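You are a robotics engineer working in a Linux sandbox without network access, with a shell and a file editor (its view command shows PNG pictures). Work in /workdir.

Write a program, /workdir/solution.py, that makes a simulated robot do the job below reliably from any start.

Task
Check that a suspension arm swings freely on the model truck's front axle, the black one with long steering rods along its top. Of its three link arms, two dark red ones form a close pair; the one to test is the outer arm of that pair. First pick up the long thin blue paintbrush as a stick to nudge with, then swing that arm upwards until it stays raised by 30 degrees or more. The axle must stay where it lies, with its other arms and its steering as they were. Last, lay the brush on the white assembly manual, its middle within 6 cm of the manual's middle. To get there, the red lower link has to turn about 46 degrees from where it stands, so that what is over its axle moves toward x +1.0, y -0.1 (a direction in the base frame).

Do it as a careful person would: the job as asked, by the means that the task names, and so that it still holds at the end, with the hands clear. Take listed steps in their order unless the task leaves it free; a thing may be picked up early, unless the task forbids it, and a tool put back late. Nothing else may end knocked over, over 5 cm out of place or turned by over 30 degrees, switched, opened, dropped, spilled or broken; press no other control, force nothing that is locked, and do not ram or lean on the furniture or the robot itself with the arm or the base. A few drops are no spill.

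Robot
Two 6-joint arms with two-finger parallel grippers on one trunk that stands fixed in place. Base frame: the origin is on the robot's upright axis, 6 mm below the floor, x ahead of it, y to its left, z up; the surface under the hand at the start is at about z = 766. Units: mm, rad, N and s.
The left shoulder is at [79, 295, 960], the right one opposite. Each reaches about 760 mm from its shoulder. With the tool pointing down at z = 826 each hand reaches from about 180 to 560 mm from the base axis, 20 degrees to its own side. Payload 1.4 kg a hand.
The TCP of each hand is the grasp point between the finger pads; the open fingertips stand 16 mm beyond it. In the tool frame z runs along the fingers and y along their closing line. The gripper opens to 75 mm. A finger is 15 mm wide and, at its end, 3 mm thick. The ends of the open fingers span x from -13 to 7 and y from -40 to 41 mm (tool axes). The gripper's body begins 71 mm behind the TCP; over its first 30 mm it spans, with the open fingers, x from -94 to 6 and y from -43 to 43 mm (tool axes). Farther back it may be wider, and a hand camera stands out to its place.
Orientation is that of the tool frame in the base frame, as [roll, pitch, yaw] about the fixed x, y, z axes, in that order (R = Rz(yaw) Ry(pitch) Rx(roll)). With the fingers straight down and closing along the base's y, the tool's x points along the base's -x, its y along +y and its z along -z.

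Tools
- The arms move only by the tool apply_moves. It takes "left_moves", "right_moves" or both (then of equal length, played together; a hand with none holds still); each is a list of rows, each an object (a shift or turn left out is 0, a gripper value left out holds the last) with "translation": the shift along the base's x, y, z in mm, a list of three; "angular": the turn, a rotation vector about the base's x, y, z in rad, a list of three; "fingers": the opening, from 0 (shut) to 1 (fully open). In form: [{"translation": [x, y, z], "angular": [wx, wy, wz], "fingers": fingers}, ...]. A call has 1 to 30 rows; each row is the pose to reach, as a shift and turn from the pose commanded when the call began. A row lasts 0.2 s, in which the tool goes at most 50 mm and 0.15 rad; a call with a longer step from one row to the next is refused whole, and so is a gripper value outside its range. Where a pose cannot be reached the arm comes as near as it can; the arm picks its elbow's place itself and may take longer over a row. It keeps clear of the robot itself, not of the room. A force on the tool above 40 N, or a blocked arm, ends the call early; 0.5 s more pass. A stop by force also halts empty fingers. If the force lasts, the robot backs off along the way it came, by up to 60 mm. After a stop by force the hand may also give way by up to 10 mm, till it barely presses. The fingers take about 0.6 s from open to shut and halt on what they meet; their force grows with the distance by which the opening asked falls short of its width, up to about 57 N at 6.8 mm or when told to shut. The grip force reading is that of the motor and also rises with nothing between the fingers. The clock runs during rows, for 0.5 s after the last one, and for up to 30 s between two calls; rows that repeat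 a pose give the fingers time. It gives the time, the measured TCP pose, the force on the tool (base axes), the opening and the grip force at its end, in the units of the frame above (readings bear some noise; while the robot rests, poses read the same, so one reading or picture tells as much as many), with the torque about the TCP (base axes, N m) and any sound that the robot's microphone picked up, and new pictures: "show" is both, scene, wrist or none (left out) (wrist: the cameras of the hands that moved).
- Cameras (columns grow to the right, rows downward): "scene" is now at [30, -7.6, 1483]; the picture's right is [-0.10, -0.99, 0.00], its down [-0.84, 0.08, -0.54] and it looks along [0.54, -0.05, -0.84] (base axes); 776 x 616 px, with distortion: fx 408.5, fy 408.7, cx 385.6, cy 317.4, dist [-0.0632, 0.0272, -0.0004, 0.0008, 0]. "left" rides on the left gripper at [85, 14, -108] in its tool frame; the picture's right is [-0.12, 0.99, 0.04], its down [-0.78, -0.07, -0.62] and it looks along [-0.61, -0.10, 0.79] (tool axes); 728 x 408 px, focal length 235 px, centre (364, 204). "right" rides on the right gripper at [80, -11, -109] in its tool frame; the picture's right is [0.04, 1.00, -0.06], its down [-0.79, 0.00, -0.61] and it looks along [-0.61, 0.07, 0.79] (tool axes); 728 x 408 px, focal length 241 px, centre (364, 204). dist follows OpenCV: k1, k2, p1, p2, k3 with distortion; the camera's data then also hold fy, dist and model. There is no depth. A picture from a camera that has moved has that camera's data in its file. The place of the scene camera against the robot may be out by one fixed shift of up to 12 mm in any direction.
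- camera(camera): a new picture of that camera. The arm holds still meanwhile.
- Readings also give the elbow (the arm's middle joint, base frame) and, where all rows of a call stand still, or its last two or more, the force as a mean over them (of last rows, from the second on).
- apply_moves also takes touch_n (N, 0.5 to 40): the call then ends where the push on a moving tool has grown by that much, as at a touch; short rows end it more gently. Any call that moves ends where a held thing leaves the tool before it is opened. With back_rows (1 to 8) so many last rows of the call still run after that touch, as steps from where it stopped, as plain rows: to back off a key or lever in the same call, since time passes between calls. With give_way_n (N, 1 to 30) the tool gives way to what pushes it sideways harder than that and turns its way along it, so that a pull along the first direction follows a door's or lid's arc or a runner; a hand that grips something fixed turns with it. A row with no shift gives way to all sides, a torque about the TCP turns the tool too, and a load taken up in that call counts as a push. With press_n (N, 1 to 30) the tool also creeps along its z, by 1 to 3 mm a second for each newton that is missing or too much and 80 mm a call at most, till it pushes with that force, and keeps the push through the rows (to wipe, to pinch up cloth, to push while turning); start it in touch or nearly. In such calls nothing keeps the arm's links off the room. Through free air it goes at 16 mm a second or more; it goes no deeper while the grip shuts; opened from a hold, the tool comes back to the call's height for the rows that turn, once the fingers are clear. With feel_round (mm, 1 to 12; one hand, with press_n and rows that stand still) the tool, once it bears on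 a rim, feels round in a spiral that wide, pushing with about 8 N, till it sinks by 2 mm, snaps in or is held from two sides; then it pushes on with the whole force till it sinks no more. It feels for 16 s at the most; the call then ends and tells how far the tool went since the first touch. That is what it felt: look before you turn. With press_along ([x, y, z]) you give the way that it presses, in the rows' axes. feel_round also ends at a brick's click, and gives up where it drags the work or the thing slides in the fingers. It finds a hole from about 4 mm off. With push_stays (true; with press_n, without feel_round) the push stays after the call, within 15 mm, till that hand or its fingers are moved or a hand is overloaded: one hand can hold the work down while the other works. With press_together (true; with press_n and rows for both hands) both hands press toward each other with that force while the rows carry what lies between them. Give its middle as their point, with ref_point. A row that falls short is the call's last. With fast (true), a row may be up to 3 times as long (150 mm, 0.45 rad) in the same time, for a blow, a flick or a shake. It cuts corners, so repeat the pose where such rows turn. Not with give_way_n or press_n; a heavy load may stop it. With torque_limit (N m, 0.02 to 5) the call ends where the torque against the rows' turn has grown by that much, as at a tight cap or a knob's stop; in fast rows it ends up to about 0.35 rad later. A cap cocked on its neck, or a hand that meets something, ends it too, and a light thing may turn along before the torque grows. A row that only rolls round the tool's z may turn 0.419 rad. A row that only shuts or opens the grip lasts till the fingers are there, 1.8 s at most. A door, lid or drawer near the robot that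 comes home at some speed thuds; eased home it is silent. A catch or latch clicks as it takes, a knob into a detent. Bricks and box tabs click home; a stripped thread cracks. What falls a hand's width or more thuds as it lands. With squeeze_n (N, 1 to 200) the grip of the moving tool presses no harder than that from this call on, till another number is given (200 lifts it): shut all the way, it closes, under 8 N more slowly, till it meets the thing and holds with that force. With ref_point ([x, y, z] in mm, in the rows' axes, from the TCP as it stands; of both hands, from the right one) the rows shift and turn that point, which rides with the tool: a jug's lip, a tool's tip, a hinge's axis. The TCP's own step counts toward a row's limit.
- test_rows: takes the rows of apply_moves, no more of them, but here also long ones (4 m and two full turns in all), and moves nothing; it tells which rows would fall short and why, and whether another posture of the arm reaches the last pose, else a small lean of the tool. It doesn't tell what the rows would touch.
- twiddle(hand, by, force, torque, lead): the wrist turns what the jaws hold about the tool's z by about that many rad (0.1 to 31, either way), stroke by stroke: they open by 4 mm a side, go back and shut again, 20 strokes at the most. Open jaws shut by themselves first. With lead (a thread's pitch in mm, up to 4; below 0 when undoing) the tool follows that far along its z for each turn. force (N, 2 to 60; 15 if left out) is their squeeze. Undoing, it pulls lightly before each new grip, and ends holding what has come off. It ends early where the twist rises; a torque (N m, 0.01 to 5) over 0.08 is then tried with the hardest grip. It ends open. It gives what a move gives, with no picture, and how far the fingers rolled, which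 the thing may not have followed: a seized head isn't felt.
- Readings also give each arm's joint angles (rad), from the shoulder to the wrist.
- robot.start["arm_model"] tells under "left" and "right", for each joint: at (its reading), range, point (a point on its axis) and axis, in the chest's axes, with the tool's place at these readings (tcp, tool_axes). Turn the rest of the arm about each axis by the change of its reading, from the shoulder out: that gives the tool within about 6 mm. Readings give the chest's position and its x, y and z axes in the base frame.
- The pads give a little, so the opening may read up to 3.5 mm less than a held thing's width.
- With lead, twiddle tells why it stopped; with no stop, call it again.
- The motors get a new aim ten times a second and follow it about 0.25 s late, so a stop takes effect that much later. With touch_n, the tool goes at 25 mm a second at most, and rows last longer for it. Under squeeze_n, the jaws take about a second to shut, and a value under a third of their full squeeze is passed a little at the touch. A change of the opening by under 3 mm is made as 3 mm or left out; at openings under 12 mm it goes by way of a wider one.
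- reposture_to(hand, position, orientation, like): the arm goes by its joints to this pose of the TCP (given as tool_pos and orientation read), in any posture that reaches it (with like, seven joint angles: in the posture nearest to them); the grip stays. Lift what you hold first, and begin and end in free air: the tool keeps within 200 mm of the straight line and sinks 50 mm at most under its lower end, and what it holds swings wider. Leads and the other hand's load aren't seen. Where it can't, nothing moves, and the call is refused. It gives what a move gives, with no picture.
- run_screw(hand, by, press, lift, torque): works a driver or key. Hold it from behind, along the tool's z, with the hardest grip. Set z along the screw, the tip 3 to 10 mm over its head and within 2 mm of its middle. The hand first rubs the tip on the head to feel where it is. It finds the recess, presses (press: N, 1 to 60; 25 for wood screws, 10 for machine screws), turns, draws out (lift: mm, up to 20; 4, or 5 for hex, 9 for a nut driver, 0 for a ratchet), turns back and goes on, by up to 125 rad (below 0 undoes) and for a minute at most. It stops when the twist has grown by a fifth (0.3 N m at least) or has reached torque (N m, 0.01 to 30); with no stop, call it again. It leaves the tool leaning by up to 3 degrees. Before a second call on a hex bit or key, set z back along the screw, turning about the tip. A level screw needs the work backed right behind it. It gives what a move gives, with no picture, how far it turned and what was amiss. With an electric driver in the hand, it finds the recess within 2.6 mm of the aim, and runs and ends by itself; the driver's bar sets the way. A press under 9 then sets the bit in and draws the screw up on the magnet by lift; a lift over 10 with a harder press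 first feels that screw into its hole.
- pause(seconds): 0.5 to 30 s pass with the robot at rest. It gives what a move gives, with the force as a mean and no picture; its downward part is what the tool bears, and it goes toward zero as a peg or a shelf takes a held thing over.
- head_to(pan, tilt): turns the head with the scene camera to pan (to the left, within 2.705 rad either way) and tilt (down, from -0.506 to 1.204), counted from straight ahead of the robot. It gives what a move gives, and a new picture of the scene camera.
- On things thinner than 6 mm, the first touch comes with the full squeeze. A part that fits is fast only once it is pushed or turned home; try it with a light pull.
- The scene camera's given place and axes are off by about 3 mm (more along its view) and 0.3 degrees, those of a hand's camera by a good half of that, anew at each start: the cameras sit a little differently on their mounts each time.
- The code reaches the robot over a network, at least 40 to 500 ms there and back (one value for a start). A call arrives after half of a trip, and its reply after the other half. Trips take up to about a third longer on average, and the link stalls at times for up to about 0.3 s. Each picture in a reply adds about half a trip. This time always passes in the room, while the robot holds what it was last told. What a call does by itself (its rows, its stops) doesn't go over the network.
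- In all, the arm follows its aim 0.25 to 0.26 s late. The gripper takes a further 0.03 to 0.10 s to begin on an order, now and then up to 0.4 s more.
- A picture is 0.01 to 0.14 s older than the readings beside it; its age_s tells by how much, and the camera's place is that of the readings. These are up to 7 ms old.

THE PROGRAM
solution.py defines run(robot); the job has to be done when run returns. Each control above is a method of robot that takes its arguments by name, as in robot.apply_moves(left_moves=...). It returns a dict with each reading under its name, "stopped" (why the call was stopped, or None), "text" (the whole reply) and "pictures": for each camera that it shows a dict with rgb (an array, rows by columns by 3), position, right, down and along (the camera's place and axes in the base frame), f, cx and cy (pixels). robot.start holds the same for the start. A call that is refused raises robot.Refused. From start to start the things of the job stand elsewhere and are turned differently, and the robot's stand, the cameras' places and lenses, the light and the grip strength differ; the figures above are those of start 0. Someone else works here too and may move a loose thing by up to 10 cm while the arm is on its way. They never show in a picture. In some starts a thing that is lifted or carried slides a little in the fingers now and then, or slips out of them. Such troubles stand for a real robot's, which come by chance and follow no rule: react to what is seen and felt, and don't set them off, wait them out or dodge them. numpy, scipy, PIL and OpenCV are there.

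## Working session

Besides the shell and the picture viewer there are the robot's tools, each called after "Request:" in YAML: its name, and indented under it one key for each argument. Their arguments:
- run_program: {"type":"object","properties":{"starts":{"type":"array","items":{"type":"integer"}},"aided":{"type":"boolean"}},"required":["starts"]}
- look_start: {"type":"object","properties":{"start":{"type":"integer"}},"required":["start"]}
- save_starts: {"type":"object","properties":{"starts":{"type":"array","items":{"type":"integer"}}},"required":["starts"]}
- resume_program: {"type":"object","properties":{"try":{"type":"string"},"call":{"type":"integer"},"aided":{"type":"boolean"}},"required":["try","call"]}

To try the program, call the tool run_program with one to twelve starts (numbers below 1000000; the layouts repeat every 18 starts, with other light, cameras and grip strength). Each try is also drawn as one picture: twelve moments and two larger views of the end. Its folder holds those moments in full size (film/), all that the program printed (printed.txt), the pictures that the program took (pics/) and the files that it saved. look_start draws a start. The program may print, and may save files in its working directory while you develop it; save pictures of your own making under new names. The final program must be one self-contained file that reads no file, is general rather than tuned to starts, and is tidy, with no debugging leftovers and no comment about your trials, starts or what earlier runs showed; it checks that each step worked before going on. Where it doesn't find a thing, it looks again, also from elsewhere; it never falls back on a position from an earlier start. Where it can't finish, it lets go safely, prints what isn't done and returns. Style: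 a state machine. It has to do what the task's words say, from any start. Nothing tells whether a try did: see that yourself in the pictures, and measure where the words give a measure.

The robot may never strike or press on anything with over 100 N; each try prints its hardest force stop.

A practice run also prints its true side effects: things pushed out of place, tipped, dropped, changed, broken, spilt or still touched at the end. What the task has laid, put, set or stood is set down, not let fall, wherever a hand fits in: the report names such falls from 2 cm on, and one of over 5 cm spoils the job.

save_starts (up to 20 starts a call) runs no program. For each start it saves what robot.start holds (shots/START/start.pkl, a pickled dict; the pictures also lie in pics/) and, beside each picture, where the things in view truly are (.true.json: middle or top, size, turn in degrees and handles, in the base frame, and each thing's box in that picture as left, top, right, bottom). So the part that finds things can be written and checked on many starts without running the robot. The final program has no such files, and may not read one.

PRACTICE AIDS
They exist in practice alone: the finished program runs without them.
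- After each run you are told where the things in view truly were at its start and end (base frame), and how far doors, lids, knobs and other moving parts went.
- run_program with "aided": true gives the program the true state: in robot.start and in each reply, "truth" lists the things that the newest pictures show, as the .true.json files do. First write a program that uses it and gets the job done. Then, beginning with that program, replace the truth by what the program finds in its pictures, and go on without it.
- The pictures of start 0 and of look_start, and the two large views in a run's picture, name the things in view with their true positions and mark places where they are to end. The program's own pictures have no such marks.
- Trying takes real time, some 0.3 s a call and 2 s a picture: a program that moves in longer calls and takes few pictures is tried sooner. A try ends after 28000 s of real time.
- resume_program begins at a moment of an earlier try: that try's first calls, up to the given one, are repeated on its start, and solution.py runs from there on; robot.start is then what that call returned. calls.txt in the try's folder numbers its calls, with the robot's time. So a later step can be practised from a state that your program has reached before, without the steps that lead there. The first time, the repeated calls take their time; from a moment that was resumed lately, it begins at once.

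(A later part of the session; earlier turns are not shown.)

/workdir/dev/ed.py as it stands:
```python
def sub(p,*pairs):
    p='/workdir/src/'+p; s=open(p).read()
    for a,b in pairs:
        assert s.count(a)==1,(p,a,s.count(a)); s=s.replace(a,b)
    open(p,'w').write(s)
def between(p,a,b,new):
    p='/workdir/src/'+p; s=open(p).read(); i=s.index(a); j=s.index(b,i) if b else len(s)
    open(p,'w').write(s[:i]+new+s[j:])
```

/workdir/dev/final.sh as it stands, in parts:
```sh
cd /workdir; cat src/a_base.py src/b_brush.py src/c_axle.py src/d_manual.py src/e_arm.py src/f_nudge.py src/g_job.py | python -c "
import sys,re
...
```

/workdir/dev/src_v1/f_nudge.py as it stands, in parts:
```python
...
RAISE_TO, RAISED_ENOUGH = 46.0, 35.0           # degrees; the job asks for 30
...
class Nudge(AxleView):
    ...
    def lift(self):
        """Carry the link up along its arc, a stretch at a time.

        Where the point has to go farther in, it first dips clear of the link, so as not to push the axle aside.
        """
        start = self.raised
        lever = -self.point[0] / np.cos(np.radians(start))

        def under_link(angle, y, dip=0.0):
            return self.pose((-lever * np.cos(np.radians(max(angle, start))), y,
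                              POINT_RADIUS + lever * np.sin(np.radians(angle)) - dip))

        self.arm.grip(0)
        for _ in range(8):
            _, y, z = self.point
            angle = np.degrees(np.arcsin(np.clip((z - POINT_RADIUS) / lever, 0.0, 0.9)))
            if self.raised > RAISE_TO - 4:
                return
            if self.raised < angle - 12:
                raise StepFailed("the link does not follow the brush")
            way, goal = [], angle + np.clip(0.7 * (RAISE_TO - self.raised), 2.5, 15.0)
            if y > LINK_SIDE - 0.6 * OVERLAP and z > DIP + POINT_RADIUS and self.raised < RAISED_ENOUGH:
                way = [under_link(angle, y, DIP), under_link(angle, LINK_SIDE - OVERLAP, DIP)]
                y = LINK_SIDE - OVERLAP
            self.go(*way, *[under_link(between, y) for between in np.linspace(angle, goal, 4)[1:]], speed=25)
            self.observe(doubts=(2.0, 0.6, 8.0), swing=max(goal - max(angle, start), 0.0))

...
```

```bash
cd /workdir && python - <<'E'
import sys; sys.path.insert(0,'dev')
from ed import *
sub('f_nudge.py',('np.clip(0.7 * (RAISE_TO','np.clip(0.55 * (RAISE_TO'))
E
bash dev/final.sh; cp solution.py dev/final_v2.py; rm -rf dev/src_v2; cp -r src dev/src_v2; md5sum solution.py; grep -n "print(\|open(\|import " solution.py
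```

```text
used once: []
lines 1419 long []
[]
90fc7a620c35155b69141179b2525824  solution.py
9:import copy
10:import functools
11:import itertools
12:from dataclasses import dataclass, replace
14:import cv2
15:import numpy as np
16:from scipy import ndimage
17:from scipy.optimize import least_squares
18:from scipy.spatial.transform import Rotation
1189:                print(f"{state.__name__}: {failure}")
1348:                print(f"raise_link: {failure}")
1383:        print(f"Done: the arm stays raised by {self.raised:.0f} degrees, and the brush lies "
1410:                print(f"give_up: {failure}")
1412:            print("Not done: the outer red arm is not raised by 30 degrees.")
1414:            print("Not done: the brush does not lie on the manual.")
```

Request:
run_program:
  starts: [1018,1019,1020,1021,1022,1023,1024,1025,1026]

```text
start 1018: the program ran to its end; ended at 209 s after 94 calls; force stops 0; side effects: none; picture: runs/034_start1018/film.png
truly, at the start (base frame, mm): grease brush middle [349.0, 65.0, 774.0], turned 140.0 degrees; red lower link middle [460.0, 298.0, 778.0], turned to -0.8 degrees (shut 0.0, open 53.0); assembly manual middle [558.0, -195.0, 772.0], turned 98.0 degrees; red upper link middle [466.0, 273.0, 787.0], turned to -0.6 degrees (shut 0.0, open 55.0); right steering knuckle middle [523.0, 349.0, 790.0], turned to 0.0 degrees (shut 0.0, open 32.0); front lower link middle [472.0, 237.0, 784.0], turned to -0.7 degrees (shut 0.0, open 45.0); right front stub shaft middle [520.0, 365.0, 787.0], turned to 0.0 degrees (shut 0.0, open 360.0); tie rod middle [539.0, 263.0, 814.0], turned to -0.0 degrees (shut 0.0, open 33.0); drag link middle [538.0, 244.0, 819.0], turned to 0.4 degrees (shut 0.0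, open -70.0); front axle middle [527.0, 263.0, 787.0], turned 96.0 degrees; tool case middle [492.0, 458.0, 779.0], turned -50.0 degrees; tool case lid middle [493.0, 455.0, 775.0], turned to 0.2 degrees (shut 0.0, open 100.0); bit handle middle [473.0, 487.0, 786.0], turned 130.0 degrees; upper case spine middle [448.0, 509.0, 777.0], turned to 0.2 degrees (shut 0.0, open 100.0); hex bit middle [529.0, 453.0, 783.0], turned 130.0 degrees; hex bit middle [515.0, 471.0, 783.0], turned 130.0 degrees
truly, at the end (base frame, mm): grease brush middle [559.0, -200.0, 779.0], turned -54.0 degrees; red lower link middle [476.0, 300.0, 814.0], turned to 45.8 degrees (shut 0.0, open 53.0); assembly manual middle [558.0, -194.0, 772.0], turned 98.0 degrees; upper case spine middle [448.0, 509.0, 777.0], turned to 0.2 degrees (shut 0.0, open 100.0); bit handle middle [473.0, 487.0, 786.0], turned 130.0 degrees; steering wheel middle [488.0, -642.0, 916.0], turned to -0.0 degrees (shut 0.0, open 35.0); tool case middle [492.0, 458.0, 779.0], turned -50.0 degrees; tool case lid middle [493.0, 455.0, 775.0], turned to 0.2 degrees (shut 0.0, open 100.0); hex bit middle [508.0, 481.0, 783.0], turned 130.0 degrees; hex bit middle [515.0, 471.0, 783.0], turned 130.0 degrees; hex bit middle [523.0, 463.0, 783.0], turned 130.0 degrees; hex bit middle [529.0, 453.0, 783.0], turned 130.0 degrees; right front stub shaft middle [520.0, 365.0, 787.0], turned to 0.0 degrees (shut 0.0, open 360.0); hex bit middle [538.0, 445.0, 783.0], turned 130.0 degrees; right steering knuckle middle [523.0, 349.0, 790.0], turned to 0.1 degrees (shut 0.0, open 32.0); red upper link middle [466.0, 273.0, 787.0], turned to -1.0 degrees (shut 0.0, open 55.0)
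truly, parts that move: red lower link turns from 0 (shut) to 53 (open) degrees: -0.8 at the start, -0.8 to 45.8 on the way, 45.8 at the end; red upper link turns from 0 (shut) to 55 (open) degrees: -0.6 at the start, -1 to -0.6 on the way, -1 at the end; right steering knuckle turns from 0 (shut) to 32 (open) degrees: 0 at the start, 0 to 0.1 on the way, 0.1 at the end; front lower link turns from 0 (shut) to 45 (open) degrees: -0.7 at the start, -1.1 to -0.7 on the way, -1.1 at the end; right front stub shaft turns from 0 (shut) to 360 (open) degrees: 0 at the start, 0 to 0 on the way, 0 at the end; tie rod turns from 0 (shut) to 33 (open) degrees: -0 at the start, -0.1 to -0 on the way, -0.1 at the end; drag link turns from 0 (shut) to -70 (open) degrees: 0.4 at the start, 0.4 to 0.7 on the way, 0.7 at the end; tool case lid turns from 0 (shut) to 100 (open) degrees: 0.2 at the start, 0.2 to 0.2 on the way, 0.2 at the end
Done: the arm stays raised by 45 degrees, and the brush lies 20 mm from the manual's middle.

start 1019: the program ran to its end; ended at 170 s after 96 calls; force stops 0; side effects: none; picture: runs/034_start1019/film.png
truly, at the start (base frame, mm): grease brush middle [342.0, -108.0, 773.0], turned -123.0 degrees; red lower link middle [460.0, 284.0, 776.0], turned to -1.1 degrees (shut 0.0, open 53.0); assembly manual middle [581.0, -216.0, 771.0], turned 95.0 degrees; servo plug middle [454.0, 162.0, 773.0], turned 24.0 degrees; front lower link middle [469.0, 222.0, 783.0], turned to -0.8 degrees (shut 0.0, open 45.0); red upper link middle [465.0, 259.0, 786.0], turned to -0.8 degrees (shut 0.0, open 55.0); servo lead middle [467.0, 107.0, 776.0]; loop strap length middle [514.0, 59.0, 821.0], turned to -0.5 degrees (shut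 0.0, open 75.0); loop strap length middle [516.0, 52.0, 826.0], turned to -0.4 degrees (shut 0.0, open 75.0); loop strap length middle [512.0, 62.0, 813.0], turned to -0.7 degrees (shut 0.0, open 75.0); drag link middle [534.0, 227.0, 817.0], turned to 0.3 degrees (shut 0.0, open -70.0); loop strap length middle [509.0, 64.0, 803.0], turned to -1.3 degrees (shut 0.0, open 75.0); tie rod middle [538.0, 246.0, 813.0], turned to -1.7 degrees (shut 0.0, open 33.0); loop strap length middle [507.0, 64.0, 791.0], turned to -0.8 degrees (shut 0.0, open 75.0); left steering knuckle middle [537.0, 160.0, 789.0], turned to 1.7 degrees (shut 0.0, open 32.0); left front stub shaft middle [537.0, 144.0, 786.0], turned to 0.0 degrees (shut 0.0, open 360.0)
truly, at the end (base frame, mm): grease brush middle [570.0, -210.0, 779.0], turned -53.0 degrees; red lower link middle [477.0, 285.0, 814.0], turned to 46.1 degrees (shut 0.0, open 53.0); assembly manual middle [581.0, -216.0, 771.0], turned 95.0 degrees; upper case spine middle [498.0, 563.0, 776.0], turned to 0.1 degrees (shut 0.0, open 100.0); bit handle middle [513.0, 532.0, 786.0], turned 108.0 degrees; tool case middle [519.0, 497.0, 778.0], turned -72.0 degrees; bind button middle [516.0, -545.0, 787.0], slid to -0.0 (shut 0.0, open 2.0); tool case lid middle [519.0, 494.0, 774.0], turned to 0.2 degrees (shut 0.0, open 100.0); receiver box middle [520.0, -516.0, 794.0], turned -119.0 degrees; hex bit middle [544.0, 512.0, 782.0], turned 108.0 degrees; hex bit middle [547.0, 501.0, 782.0], turned 108.0 degrees; right front stub shaft middle [523.0, 348.0, 785.0], turned to 0.0 degrees (shut 0.0, open 360.0); hex bit middle [551.0, 490.0, 782.0], turned 108.0 degrees; hex bit middle [553.0, 478.0, 782.0], turned 108.0 degrees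; radio switch middle [558.0, -666.0, 955.0], turned to -24.0 degrees (shut -24.0, open 24.0); right steering knuckle middle [525.0, 332.0, 789.0], turned to 1.8 degrees (shut 0.0, open 32.0)
truly, parts that move: red lower link turns from 0 (shut) to 53 (open) degrees: -1.1 at the start, -1.1 to 46.1 on the way, 46.1 at the end; front lower link turns from 0 (shut) to 45 (open) degrees: -0.8 at the start, -1.1 to -0.8 on the way, -1.1 at the end; red upper link turns from 0 (shut) to 55 (open) degrees: -0.8 at the start, -1.1 to -0.8 on the way, -1.1 at the end; loop strap length turns from 0 (shut) to 75 (open) degrees: -0.5 at the start, -0.9 to -0.5 on the way, -0.9 at the end; loop strap length turns from 0 (shut) to 75 (open) degrees: -0.4 at the start, -0.4 to -0.4 on the way, -0.4 at the end; loop strap length turns from 0 (shut) to 75 (open) degrees: -0.7 at the start, -1.1 to -0.7 on the way, -1.1 at the end; drag link turns from 0 (shut) to -70 (open) degrees: 0.3 at the start, 0.3 to 0.5 on the way, 0.5 at the end; loop strap length turns from 0 (shut) to 75 (open) degrees: -1.3 at the start, -1.8 to -1.3 on the way, -1.8 at the end
Done: the arm stays raised by 46 degrees, and the brush lies 8 mm from the manual's middle.

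start 1020: the program ran to its end; ended at 180 s after 93 calls; force stops 0; side effects: none; picture: runs/034_start1020/film.png
truly, at the start (base frame, mm): grease brush middle [305.0, 2.0, 765.0], turned 176.0 degrees; red lower link middle [436.0, 312.0, 768.0], turned to -0.8 degrees (shut 0.0, open 53.0); assembly manual middle [460.0, -185.0, 763.0], turned -81.0 degrees; link bracket middle [433.0, 35.0, 765.0], turned -33.0 degrees; loop strap length middle [499.0, 51.0, 812.0], turned to -0.1 degrees (shut 0.0, open 75.0); loop strap length middle [503.0, 47.0, 817.0], turned to -0.0 degrees (shut 0.0, open 75.0); loop strap length middle [496.0, 53.0, 803.0], turned to -0.1 degrees (shut 0.0, open 75.0); loop strap length middle [495.0, 53.0, 793.0], turned to -0.1 degrees (shut 0.0, open 75.0); loop strap length middle [494.0, 53.0, 780.0], turned to -0.2 degrees (shut 0.0, open 75.0); servo lead middle [480.0, 99.0, 765.0]; red upper link middle [441.0, 286.0, 778.0], turned to -0.6 degrees (shut 0.0, open 55.0); battery tray middle [503.0, 66.0, 784.0], turned -103.0 degrees; front lower link middle [443.0, 250.0, 775.0], turned to -0.6 degrees (shut 0.0, open 45.0); hook strap length middle [543.0, 41.0, 807.0], turned to -0.0 degrees (shut 0.0, open 75.0); hook strap length middle [550.0, 40.0, 824.0], turned to -0.0 degrees (shut 0.0, open 75.0); hook strap middle [556.0, 40.0, 839.0], turned to -0.0 degrees (shut 0.0, open 75.0)
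truly, at the end (base frame, mm): grease brush middle [470.0, -189.0, 771.0], turned -174.0 degrees; red lower link middle [453.0, 312.0, 805.0], turned to 46.3 degrees (shut 0.0, open 53.0); assembly manual middle [460.0, -185.0, 763.0], turned -81.0 degrees; steering wheel middle [436.0, -694.0, 907.0], turned to -0.0 degrees (shut 0.0, open 35.0); hex bit middle [487.0, 476.0, 773.0], turned 38.0 degrees; hex bit middle [496.0, 484.0, 773.0], turned 38.0 degrees; radio transmitter middle [476.0, -663.0, 868.0], turned -84.0 degrees; hex bit middle [504.0, 492.0, 773.0], turned 38.0 degrees; red upper link middle [441.0, 286.0, 778.0], turned to -0.9 degrees (shut 0.0, open 55.0); right front stub shaft middle [501.0, 373.0, 777.0], turned to 0.0 degrees (shut 0.0, open 360.0); hex bit middle [514.0, 497.0, 773.0], turned 38.0 degrees; tool case middle [511.0, 528.0, 770.0], turned -142.0 degrees; right steering knuckle middle [503.0, 357.0, 781.0], turned to 0.1 degrees (shut 0.0, open 32.0); tool case lid middle [508.0, 527.0, 765.0], turned to 0.2 degrees (shut 0.0, open 100.0); hex bit middle [523.0, 505.0, 773.0], turned 38.0 degrees; hex bit middle [532.0, 511.0, 773.0], turned 38.0 degrees
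truly, parts that move: red lower link turns from 0 (shut) to 53 (open) degrees: -0.8 at the start, -0.8 to 46.3 on the way, 46.3 at the end; loop strap length turns from 0 (shut) to 75 (open) degrees: -0.1 at the start, -0.1 to -0.1 on the way, -0.1 at the end; loop strap length turns from 0 (shut) to 75 (open) degrees: -0 at the start, -0 to -0 on the way, -0 at the end; loop strap length turns from 0 (shut) to 75 (open) degrees: -0.1 at the start, -0.1 to -0.1 on the way, -0.1 at the end; loop strap length turns from 0 (shut) to 75 (open) degrees: -0.1 at the start, -0.1 to -0.1 on the way, -0.1 at the end; loop strap length turns from 0 (shut) to 75 (open) degrees: -0.2 at the start, -0.2 to -0.2 on the way, -0.2 at the end; red upper link turns from 0 (shut) to 55 (open) degrees: -0.6 at the start, -0.9 to -0.6 on the way, -0.9 at the end; front lower link turns from 0 (shut) to 45 (open) degrees: -0.6 at the start, -0.9 to -0.6 on the way, -0.9 at the end
Done: the arm stays raised by 44 degrees, and the brush lies 15 mm from the manual's middle.

start 1021: the program ran to its end; ended at 180 s after 97 calls; force stops 0; side effects: none; picture: runs/034_start1021/film.png
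truly, at the start (base frame, mm): grease brush middle [238.0, -38.0, 770.0], turned -163.0 degrees; red lower link middle [467.0, 249.0, 774.0], turned to -0.8 degrees (shut 0.0, open 53.0); assembly manual middle [456.0, -276.0, 768.0], turned 77.0 degrees; link bracket middle [423.0, -47.0, 770.0], turned -107.0 degrees; red upper link middle [470.0, 223.0, 783.0], turned to -0.6 degrees (shut 0.0, open 55.0); loop strap length middle [523.0, -41.0, 822.0], turned to -0.0 degrees (shut 0.0, open 75.0); loop strap length middle [522.0, -36.0, 817.0], turned to -0.0 degrees (shut 0.0, open 75.0); front lower link middle [470.0, 187.0, 780.0], turned to -0.6 degrees (shut 0.0, open 45.0); loop strap length middle [520.0, -33.0, 808.0], turned to -0.1 degrees (shut 0.0, open 75.0); loop strap length middle [519.0, -32.0, 798.0], turned to -0.1 degrees (shut 0.0, open 75.0); loop strap length middle [518.0, -32.0, 785.0], turned to -0.0 degrees (shut 0.0, open 75.0); drag link middle [536.0, 183.0, 815.0], turned to 0.4 degrees (shut 0.0, open -70.0); tie rod middle [541.0, 202.0, 810.0], turned to -0.0 degrees (shut 0.0, open 33.0); hook strap middle [567.0, -73.0, 844.0], turned to -0.0 degrees (shut 0.0, open 75.0); hook strap length middle [561.0, -70.0, 828.0], turned to -0.0 degrees (shut 0.0, open 75.0); servo lead middle [491.0, 30.0, 770.0]
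truly, at the end (base frame, mm): grease brush middle [463.0, -282.0, 776.0], turned 161.0 degrees; red lower link middle [482.0, 247.0, 809.0], turned to 44.3 degrees (shut 0.0, open 53.0); assembly manual middle [456.0, -276.0, 768.0], turned 77.0 degrees; receiver box middle [462.0, -573.0, 791.0], turned -33.0 degrees; upper case spine middle [513.0, 479.0, 772.0], turned to 0.2 degrees (shut 0.0, open 100.0); bit handle middle [534.0, 456.0, 781.0], turned 124.0 degrees; radio transmitter middle [477.0, -722.0, 873.0], turned -64.0 degrees; steering wheel middle [450.0, -765.0, 912.0], turned to -0.0 degrees (shut 0.0, open 35.0); manual page middle [456.0, -276.0, 771.0], its own corners [[566.0, -413.0, 772.0], [616.0, -204.0, 771.0], [345.0, -140.0, 771.0], [296.0, -349.0, 772.0]], 100% lying open; tool case middle [548.0, 427.0, 774.0], turned -56.0 degrees; tool case lid middle [549.0, 424.0, 770.0], turned to 0.2 degrees (shut 0.0, open 100.0); hex bit middle [566.0, 446.0, 778.0], turned 124.0 degrees; hex bit middle [571.0, 436.0, 778.0], turned 124.0 degrees; right front stub shaft middle [536.0, 306.0, 782.0], turned to 0.0 degrees (shut 0.0, open 360.0); red upper link middle [469.0, 222.0, 783.0], turned to -0.9 degrees (shut 0.0, open 55.0); hex bit middle [578.0, 428.0, 778.0], turned 124.0 degrees
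truly, parts that move: red lower link turns from 0 (shut) to 53 (open) degrees: -0.8 at the start, -0.8 to 44.3 on the way, 44.3 at the end; red upper link turns from 0 (shut) to 55 (open) degrees: -0.6 at the start, -0.9 to -0.6 on the way, -0.9 at the end; loop strap length turns from 0 (shut) to 75 (open) degrees: -0 at the start, -0 to -0 on the way, -0 at the end; loop strap length turns from 0 (shut) to 75 (open) degrees: -0 at the start, -0 to -0 on the way, -0 at the end; front lower link turns from 0 (shut) to 45 (open) degrees: -0.6 at the start, -0.9 to -0.6 on the way, -0.9 at the end; loop strap length turns from 0 (shut) to 75 (open) degrees: -0.1 at the start, -0.1 to -0.1 on the way, -0.1 at the end; loop strap length turns from 0 (shut) to 75 (open) degrees: -0.1 at the start, -0.1 to -0.1 on the way, -0.1 at the end; loop strap length turns from 0 (shut) to 75 (open) degrees: -0 at the start, -0 to -0 on the way, -0 at the end
Done: the arm stays raised by 45 degrees, and the brush lies 17 mm from the manual's middle.

start 1022: the program ran to its end; ended at 158 s after 77 calls; force stops 0; side effects: none; picture: runs/034_start1022/film.png
truly, at the start (base frame, mm): grease brush middle [238.0, -77.0, 762.0], turned -99.0 degrees; red lower link middle [498.0, 266.0, 765.0], turned to -0.8 degrees (shut 0.0, open 53.0); assembly manual middle [473.0, -259.0, 760.0], turned -89.0 degrees; red upper link middle [500.0, 240.0, 775.0], turned to -0.6 degrees (shut 0.0, open 55.0); front lower link middle [499.0, 204.0, 772.0], turned to -0.6 degrees (shut 0.0, open 45.0); loop strap length middle [556.0, 2.0, 814.0], turned to -0.0 degrees (shut 0.0, open 75.0); loop strap length middle [554.0, 8.0, 809.0], turned to -0.0 degrees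 (shut 0.0, open 75.0); drag link middle [565.0, 197.0, 807.0], turned to 0.4 degrees (shut 0.0, open -70.0); loop strap length middle [552.0, 11.0, 800.0], turned to -0.1 degrees (shut 0.0, open 75.0); link bracket middle [527.0, 6.0, 762.0], turned -40.0 degrees; tie rod middle [570.0, 216.0, 801.0], turned to -0.0 degrees (shut 0.0, open 33.0); servo lead middle [511.0, 66.0, 762.0]; loop strap length middle [550.0, 11.0, 777.0], turned to -0.0 degrees (shut 0.0, open 75.0); tool case middle [510.0, 397.0, 767.0], turned -50.0 degrees; bit handle middle [492.0, 426.0, 774.0], turned 130.0 degrees; upper case spine middle [467.0, 447.0, 765.0], turned to 0.2 degrees (shut 0.0, open 100.0)
truly, at the end (base frame, mm): grease brush middle [469.0, -264.0, 768.0], turned -178.0 degrees; red lower link middle [514.0, 264.0, 801.0], turned to 44.6 degrees (shut 0.0, open 53.0); assembly manual middle [473.0, -259.0, 760.0], turned -89.0 degrees; steering wheel middle [410.0, -690.0, 904.0], turned to -0.0 degrees (shut 0.0, open 35.0); receiver box middle [410.0, -582.0, 783.0], turned -83.0 degrees; upper case spine middle [467.0, 447.0, 765.0], turned to 0.2 degrees (shut 0.0, open 100.0); bit handle middle [492.0, 426.0, 774.0], turned 130.0 degrees; tool case middle [510.0, 397.0, 767.0], turned -50.0 degrees; tool case lid middle [511.0, 394.0, 762.0], turned to 0.2 degrees (shut 0.0, open 100.0); hex bit middle [526.0, 419.0, 770.0], turned 130.0 degrees; hex bit middle [533.0, 410.0, 770.0], turned 130.0 degrees; radio transmitter middle [446.0, -726.0, 865.0], turned -166.0 degrees; servo horn middle [560.0, -475.0, 800.0], turned to 25.0 degrees (shut 0.0, open 90.0); spare servo middle [551.0, -473.0, 777.0], turned -47.0 degrees; hex bit middle [541.0, 402.0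, 770.0], turned 130.0 degrees; hex bit middle [547.0, 392.0, 770.0], turned 130.0 degrees
truly, parts that move: red lower link turns from 0 (shut) to 53 (open) degrees: -0.8 at the start, -1.1 to 44.6 on the way, 44.6 at the end; red upper link turns from 0 (shut) to 55 (open) degrees: -0.6 at the start, -1 to -0.6 on the way, -1 at the end; front lower link turns from 0 (shut) to 45 (open) degrees: -0.6 at the start, -1 to -0.6 on the way, -1 at the end; loop strap length turns from 0 (shut) to 75 (open) degrees: -0 at the start, -0 to -0 on the way, -0 at the end; loop strap length turns from 0 (shut) to 75 (open) degrees: -0 at the start, -0 to -0 on the way, -0 at the end; drag link turns from 0 (shut) to -70 (open) degrees: 0.4 at the start, 0.4 to 0.7 on the way, 0.7 at the end; loop strap length turns from 0 (shut) to 75 (open) degrees: -0.1 at the start, -0.1 to -0.1 on the way, -0.1 at the end; tie rod turns from 0 (shut) to 33 (open) degrees: -0 at the start, -0.1 to -0 on the way, -0.1 at the end
Done: the arm stays raised by 45 degrees, and the brush lies 9 mm from the manual's middle.

start 1023: the program ran to its end; ended at 223 s after 112 calls; force stops 0; side effects: none; picture: runs/034_start1023/film.png
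truly, at the start (base frame, mm): grease brush middle [276.0, 24.0, 758.0], turned 82.0 degrees; red lower link middle [446.0, 295.0, 761.0], turned to -0.8 degrees (shut 0.0, open 53.0); assembly manual middle [481.0, -218.0, 756.0], turned -82.0 degrees; link bracket middle [438.0, -1.0, 758.0], turned -91.0 degrees; loop strap length middle [537.0, 41.0, 810.0], turned to -0.0 degrees (shut 0.0, open 75.0); loop strap length middle [534.0, 47.0, 805.0], turned to -0.0 degrees (shut 0.0, open 75.0); loop strap length middle [532.0, 49.0, 796.0], turned to -0.1 degrees (shut 0.0, open 75.0); servo lead middle [492.0, 103.0, 758.0]; loop strap length middle [530.0, 50.0, 785.0], turned to -0.1 degrees (shut 0.0, open 75.0); red upper link middle [451.0, 270.0, 771.0], turned to -0.6 degrees (shut 0.0, open 55.0); loop strap length middle [530.0, 49.0, 773.0], turned to -0.0 degrees (shut 0.0, open 75.0); front lower link middle [454.0, 234.0, 768.0], turned to -0.6 degrees (shut 0.0, open 45.0); battery tray middle [542.0, 61.0, 776.0], turned -117.0 degrees; drag link middle [521.0, 236.0, 802.0], turned to 0.4 degrees (shut 0.0, open -70.0); hook strap length middle [574.0, 26.0, 799.0], turned to -0.0 degrees (shut 0.0, open 75.0); hook strap length middle [581.0, 24.0, 816.0], turned to -0.0 degrees (shut 0.0, open 75.0)
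truly, at the end (base frame, mm): grease brush middle [482.0, -222.0, 763.0], turned -175.0 degrees; red lower link middle [462.0, 296.0, 797.0], turned to 44.7 degrees (shut 0.0, open 53.0); assembly manual middle [481.0, -218.0, 756.0], turned -82.0 degrees; radio switch middle [519.0, -663.0, 939.0], turned to -24.0 degrees (shut -24.0, open 24.0); hex bit middle [518.0, 453.0, 766.0], turned 48.0 degrees; steering wheel middle [492.0, -711.0, 900.0], turned to -0.0 degrees (shut 0.0, open 35.0); receiver box middle [522.0, -480.0, 779.0], turned -62.0 degrees; hex bit middle [525.0, 462.0, 766.0], turned 48.0 degrees; hex bit middle [532.0, 471.0, 766.0], turned 48.0 degrees; right front stub shaft middle [511.0, 358.0, 770.0], turned to 0.0 degrees (shut 0.0, open 360.0); tool case middle [532.0, 510.0, 763.0], turned -132.0 degrees; tool case lid middle [529.0, 508.0, 758.0], turned to 0.2 degrees (shut 0.0, open 100.0); red upper link middle [451.0, 270.0, 770.0], turned to -1.0 degrees (shut 0.0, open 55.0); right steering knuckle middle [513.0, 342.0, 774.0], turned to 0.1 degrees (shut 0.0, open 32.0); hex bit middle [541.0, 479.0, 766.0], turned 48.0 degrees; hex bit middle [548.0, 488.0, 766.0], turned 48.0 degrees
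truly, parts that move: red lower link turns from 0 (shut) to 53 (open) degrees: -0.8 at the start, -0.8 to 44.7 on the way, 44.7 at the end; loop strap length turns from 0 (shut) to 75 (open) degrees: -0 at the start, -0 to -0 on the way, -0 at the end; loop strap length turns from 0 (shut) to 75 (open) degrees: -0 at the start, -0 to -0 on the way, -0 at the end; loop strap length turns from 0 (shut) to 75 (open) degrees: -0.1 at the start, -0.1 to -0.1 on the way, -0.1 at the end; loop strap length turns from 0 (shut) to 75 (open) degrees: -0.1 at the start, -0.1 to -0.1 on the way, -0.1 at the end; red upper link turns from 0 (shut) to 55 (open) degrees: -0.6 at the start, -1 to -0.6 on the way, -1 at the end; loop strap length turns from 0 (shut) to 75 (open) degrees: -0 at the start, -0 to -0 on the way, -0 at the end; front lower link turns from 0 (shut) to 45 (open) degrees: -0.6 at the start, -1 to -0.6 on the way, -1 at the end
raise_link: the left arm was stopped: stopped in row 9 (left hand): the held thing left the tool; the commanded pose is now the measured one
Done: the arm stays raised by 44 degrees, and the brush lies 7 mm from the manual's middle.

start 1024: the program ran to its end; ended at 130 s after 75 calls; force stops 0; side effects: none; picture: runs/034_start1024/film.png
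truly, at the start (base frame, mm): grease brush middle [243.0, 57.0, 771.0], turned -49.0 degrees; red lower link middle [463.0, 239.0, 775.0], turned to -0.8 degrees (shut 0.0, open 53.0); assembly manual middle [467.0, -267.0, 769.0], turned 88.0 degrees; loop strap middle [463.0, 4.0, 813.0], turned to -0.0 degrees (shut 0.0, open 75.0); loop strap length middle [472.0, 11.0, 820.0], turned to -0.0 degrees (shut 0.0, open 75.0); hook strap middle [490.0, -31.0, 845.0], turned to -0.0 degrees (shut 0.0, open 75.0); loop strap length middle [480.0, 17.0, 824.0], turned to -0.0 degrees (shut 0.0, open 75.0); hook strap length middle [489.0, -24.0, 830.0], turned to -0.0 degrees (shut 0.0, open 75.0); loop strap length middle [485.0, 23.0, 823.0], turned to -0.0 degrees (shut 0.0, open 75.0); hook strap length middle [488.0, -17.0, 813.0], turned to -0.0 degrees (shut 0.0, open 75.0); hook strap length middle [487.0, -12.0, 799.0], turned to -0.0 degrees (shut 0.0, open 75.0); hook strap length middle [488.0, -10.0, 786.0], turned to -0.0 degrees (shut 0.0, open 75.0); red upper link middle [466.0, 214.0, 784.0], turned to -0.6 degrees (shut 0.0, open 55.0); loop strap length middle [490.0, 33.0, 787.0], turned to -0.0 degrees (shut 0.0, open 75.0); front lower link middle [466.0, 178.0, 781.0], turned to -0.6 degrees (shut 0.0, open 45.0); drag link middle [532.0, 174.0, 816.0], turned to 0.4 degrees (shut 0.0, open -70.0)
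truly, at the end (base frame, mm): grease brush middle [468.0, -265.0, 777.0], turned 176.0 degrees; red lower link middle [478.0, 238.0, 810.0], turned to 43.6 degrees (shut 0.0, open 53.0); assembly manual middle [467.0, -267.0, 769.0], turned 88.0 degrees; steering wheel middle [414.0, -717.0, 913.0], turned to -0.0 degrees (shut 0.0, open 35.0); receiver box middle [453.0, -572.0, 793.0], turned -107.0 degrees; upper case spine middle [519.0, 499.0, 775.0], turned to 0.2 degrees (shut 0.0, open 100.0); radio transmitter middle [464.0, -706.0, 874.0], turned -109.0 degrees; bit handle middle [535.0, 468.0, 784.0], turned 108.0 degrees; tool case middle [541.0, 432.0, 777.0], turned -72.0 degrees; tool case lid middle [541.0, 429.0, 772.0], turned to 0.2 degrees (shut 0.0, open 100.0); servo horn middle [567.0, -445.0, 809.0], turned to 25.0 degrees (shut 0.0, open 90.0); spare servo middle [557.0, -445.0, 786.0], turned -37.0 degrees; manual page middle [467.0, -267.0, 772.0], its own corners [[603.0, -379.0, 773.0], [609.0, -164.0, 772.0], [331.0, -156.0, 772.0], [325.0, -371.0, 773.0]], 100% lying open; hex bit middle [566.0, 448.0, 780.0], turned 108.0 degrees; hex bit middle [568.0, 436.0, 780.0], turned 108.0 degrees; right front stub shaft middle [533.0, 297.0, 784.0], turned to 0.0 degrees (shut 0.0, open 360.0)
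truly, parts that move: red lower link turns from 0 (shut) to 53 (open) degrees: -0.8 at the start, -0.8 to 43.6 on the way, 43.6 at the end; loop strap turns from 0 (shut) to 75 (open) degrees: -0 at the start, -0 to -0 on the way, -0 at the end; loop strap length turns from 0 (shut) to 75 (open) degrees: -0 at the start, -0 to -0 on the way, -0 at the end; hook strap turns from 0 (shut) to 75 (open) degrees: -0 at the start, -0 to -0 on the way, -0 at the end; loop strap length turns from 0 (shut) to 75 (open) degrees: -0 at the start, -0 to -0 on the way, -0 at the end; hook strap length turns from 0 (shut) to 75 (open) degrees: -0 at the start, -0 to -0 on the way, -0 at the end; loop strap length turns from 0 (shut) to 75 (open) degrees: -0 at the start, -0 to -0 on the way, -0 at the end; hook strap length turns from 0 (shut) to 75 (open) degrees: -0 at the start, -0 to -0 on the way, -0 at the end
Done: the arm stays raised by 44 degrees, and the brush lies 3 mm from the manual's middle.

start 1025: the program ran to its end; ended at 141 s after 80 calls; force stops 0; side effects: none; picture: runs/034_start1025/film.png
truly, at the start (base frame, mm): grease brush middle [329.0, -52.0, 766.0], turned -103.0 degrees; red lower link middle [489.0, 257.0, 770.0], turned to -0.8 degrees (shut 0.0, open 53.0); assembly manual middle [519.0, -239.0, 764.0], turned 2.0 degrees; link bracket middle [528.0, -62.0, 767.0], turned -51.0 degrees; loop strap length middle [563.0, -2.0, 818.0], turned to -0.0 degrees (shut 0.0, open 75.0); loop strap length middle [561.0, 3.0, 813.0], turned to -0.0 degrees (shut 0.0, open 75.0); loop strap length middle [558.0, 6.0, 804.0], turned to -0.1 degrees (shut 0.0, open 75.0); loop strap length middle [557.0, 6.0, 794.0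], turned to -0.1 degrees (shut 0.0, open 75.0); servo lead middle [522.0, 57.0, 766.0]; loop strap length middle [557.0, 6.0, 781.0], turned to -0.0 degrees (shut 0.0, open 75.0); hook strap length middle [606.0, -23.0, 824.0], turned to -0.0 degrees (shut 0.0, open 75.0); hook strap length middle [599.0, -20.0, 807.0], turned to -0.0 degrees (shut 0.0, open 75.0); front lower link middle [493.0, 195.0, 776.0], turned to -0.6 degrees (shut 0.0, open 45.0); battery tray middle [569.0, 16.0, 784.0], turned -120.0 degrees; hook strap length middle [595.0, -18.0, 794.0], turned to -0.0 degrees (shut 0.0, open 75.0); red upper link middle [493.0, 231.0, 779.0], turned to -0.6 degrees (shut 0.0, open 55.0)
truly, at the end (base frame, mm): grease brush middle [524.0, -230.0, 772.0], turned -87.0 degrees; red lower link middle [506.0, 256.0, 806.0], turned to 44.9 degrees (shut 0.0, open 53.0); assembly manual middle [519.0, -239.0, 764.0], turned 2.0 degrees; hex bit middle [469.0, 432.0, 774.0], turned 31.0 degrees; steering wheel middle [419.0, -713.0, 908.0], turned to -0.0 degrees (shut 0.0, open 35.0); hex bit middle [478.0, 438.0, 774.0], turned 31.0 degrees; hex bit middle [486.0, 445.0, 774.0], turned 31.0 degrees; tool case middle [497.0, 479.0, 770.0], turned -149.0 degrees; hex bit middle [497.0, 449.0, 774.0], turned 31.0 degrees; tool case lid middle [494.0, 478.0, 766.0], turned to 0.2 degrees (shut 0.0, open 100.0); hex bit middle [506.0, 455.0, 774.0], turned 31.0 degrees; receiver box middle [491.0, -557.0, 787.0], turned -37.0 degrees; hex bit middle [515.0, 460.0, 774.0], turned 31.0 degrees; bit handle middle [527.0, 491.0, 777.0], turned 31.0 degrees; radio transmitter middle [470.0, -716.0, 869.0], turned -126.0 degrees; servo horn middle [583.0, -425.0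, 804.0], turned to 25.0 degrees (shut 0.0, open 90.0)
truly, parts that move: red lower link turns from 0 (shut) to 53 (open) degrees: -0.8 at the start, -0.8 to 44.9 on the way, 44.9 at the end; loop strap length turns from 0 (shut) to 75 (open) degrees: -0 at the start, -0 to -0 on the way, -0 at the end; loop strap length turns from 0 (shut) to 75 (open) degrees: -0 at the start, -0 to -0 on the way, -0 at the end; loop strap length turns from 0 (shut) to 75 (open) degrees: -0.1 at the start, -0.1 to -0.1 on the way, -0.1 at the end; loop strap length turns from 0 (shut) to 75 (open) degrees: -0.1 at the start, -0.1 to -0.1 on the way, -0.1 at the end; loop strap length turns from 0 (shut) to 75 (open) degrees: -0 at the start, -0 to -0 on the way, -0 at the end; hook strap length turns from 0 (shut) to 75 (open) degrees: -0 at the start, -0 to -0 on the way, -0 at the end; hook strap length turns from 0 (shut) to 75 (open) degrees: -0 at the start, -0 to -0 on the way, -0 at the end
Done: the arm stays raised by 45 degrees, and the brush lies 14 mm from the manual's middle.

start 1026: the program ran to its end; ended at 197 s after 96 calls; force stops 0; side effects: none; picture: runs/034_start1026/film.png
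truly, at the start (base frame, mm): grease brush middle [238.0, -121.0, 771.0], turned -77.0 degrees; red lower link middle [503.0, 267.0, 774.0], turned to -0.8 degrees (shut 0.0, open 53.0); assembly manual middle [487.0, -194.0, 769.0], turned -97.0 degrees; link bracket middle [495.0, -39.0, 771.0], turned 5.0 degrees; manual page middle [487.0, -194.0, 772.0], its own corners [[362.0, -71.0, 773.0], [336.0, -284.0, 772.0], [612.0, -317.0, 772.0], [638.0, -104.0, 773.0]], 100% lying open; loop strap length middle [557.0, 3.0, 823.0], turned to -0.0 degrees (shut 0.0, open 75.0); loop strap length middle [555.0, 8.0, 818.0], turned to -0.0 degrees (shut 0.0, open 75.0); loop strap length middle [553.0, 11.0, 809.0], turned to -0.1 degrees (shut 0.0, open 75.0); loop strap length middle [552.0, 12.0, 798.0], turned to -0.1 degrees (shut 0.0, open 75.0); loop strap length middle [551.0, 11.0, 786.0], turned to -0.0 degrees (shut 0.0, open 75.0); servo lead middle [520.0, 65.0, 771.0]; hook strap length middle [599.0, -21.0, 829.0], turned to -0.0 degrees (shut 0.0, open 75.0); hook strap middle [605.0, -23.0, 845.0], turned to -0.0 degrees (shut 0.0, open 75.0); hook strap length middle [592.0, -18.0, 812.0], turned to -0.0 degrees (shut 0.0, open 75.0); battery tray middle [565.0, 21.0, 789.0], turned -125.0 degrees; red upper link middle [505.0, 241.0, 784.0], turned to -0.6 degrees (shut 0.0, open 55.0)
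truly, at the end (base frame, mm): grease brush middle [492.0, -192.0, 777.0], turned 176.0 degrees; red lower link middle [519.0, 265.0, 810.0], turned to 43.8 degrees (shut 0.0, open 53.0); assembly manual middle [487.0, -194.0, 769.0], turned -97.0 degrees; radio switch middle [390.0, -689.0, 952.0], turned to -24.0 degrees (shut -24.0, open 24.0); radio transmitter middle [409.0, -701.0, 874.0], turned -66.0 degrees; receiver box middle [464.0, -559.0, 792.0], turned -69.0 degrees; steering wheel middle [381.0, -744.0, 913.0], turned to -0.0 degrees (shut 0.0, open 35.0); servo horn middle [563.0, -476.0, 809.0], turned to 25.0 degrees (shut 0.0, open 90.0); spare servo middle [554.0, -476.0, 785.0], turned -36.0 degrees; red upper link middle [505.0, 241.0, 783.0], turned to -1.0 degrees (shut 0.0, open 55.0); right front stub shaft middle [577.0, 320.0, 783.0], turned to 0.0 degrees (shut 0.0, open 360.0); right steering knuckle middle [576.0, 303.0, 787.0], turned to 0.1 degrees (shut 0.0, open 32.0); pack lead middle [566.0, -616.0, 770.0]; tool case middle [607.0, 431.0, 776.0], turned -99.0 degrees; tool case lid middle [606.0, 428.0, 772.0], turned to 0.2 degrees (shut 0.0, open 100.0); teal pack's plug middle [586.0, -577.0, 770.0], turned -173.0 degrees
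truly, parts that move: red lower link turns from 0 (shut) to 53 (open) degrees: -0.8 at the start, -0.8 to 43.8 on the way, 43.8 at the end; loop strap length turns from 0 (shut) to 75 (open) degrees: -0 at the start, -0 to -0 on the way, -0 at the end; loop strap length turns from 0 (shut) to 75 (open) degrees: -0 at the start, -0 to -0 on the way, -0 at the end; loop strap length turns from 0 (shut) to 75 (open) degrees: -0.1 at the start, -0.1 to -0.1 on the way, -0.1 at the end; loop strap length turns from 0 (shut) to 75 (open) degrees: -0.1 at the start, -0.1 to -0.1 on the way, -0.1 at the end; loop strap length turns from 0 (shut) to 75 (open) degrees: -0 at the start, -0 to -0 on the way, -0 at the end; hook strap length turns from 0 (shut) to 75 (open) degrees: -0 at the start, -0 to -0 on the way, -0 at the end; hook strap turns from 0 (shut) to 75 (open) degrees: -0 at the start, -0 to -0 on the way, -0 at the end
Done: the arm stays raised by 44 degrees, and the brush lies 9 mm from the manual's middle.
```

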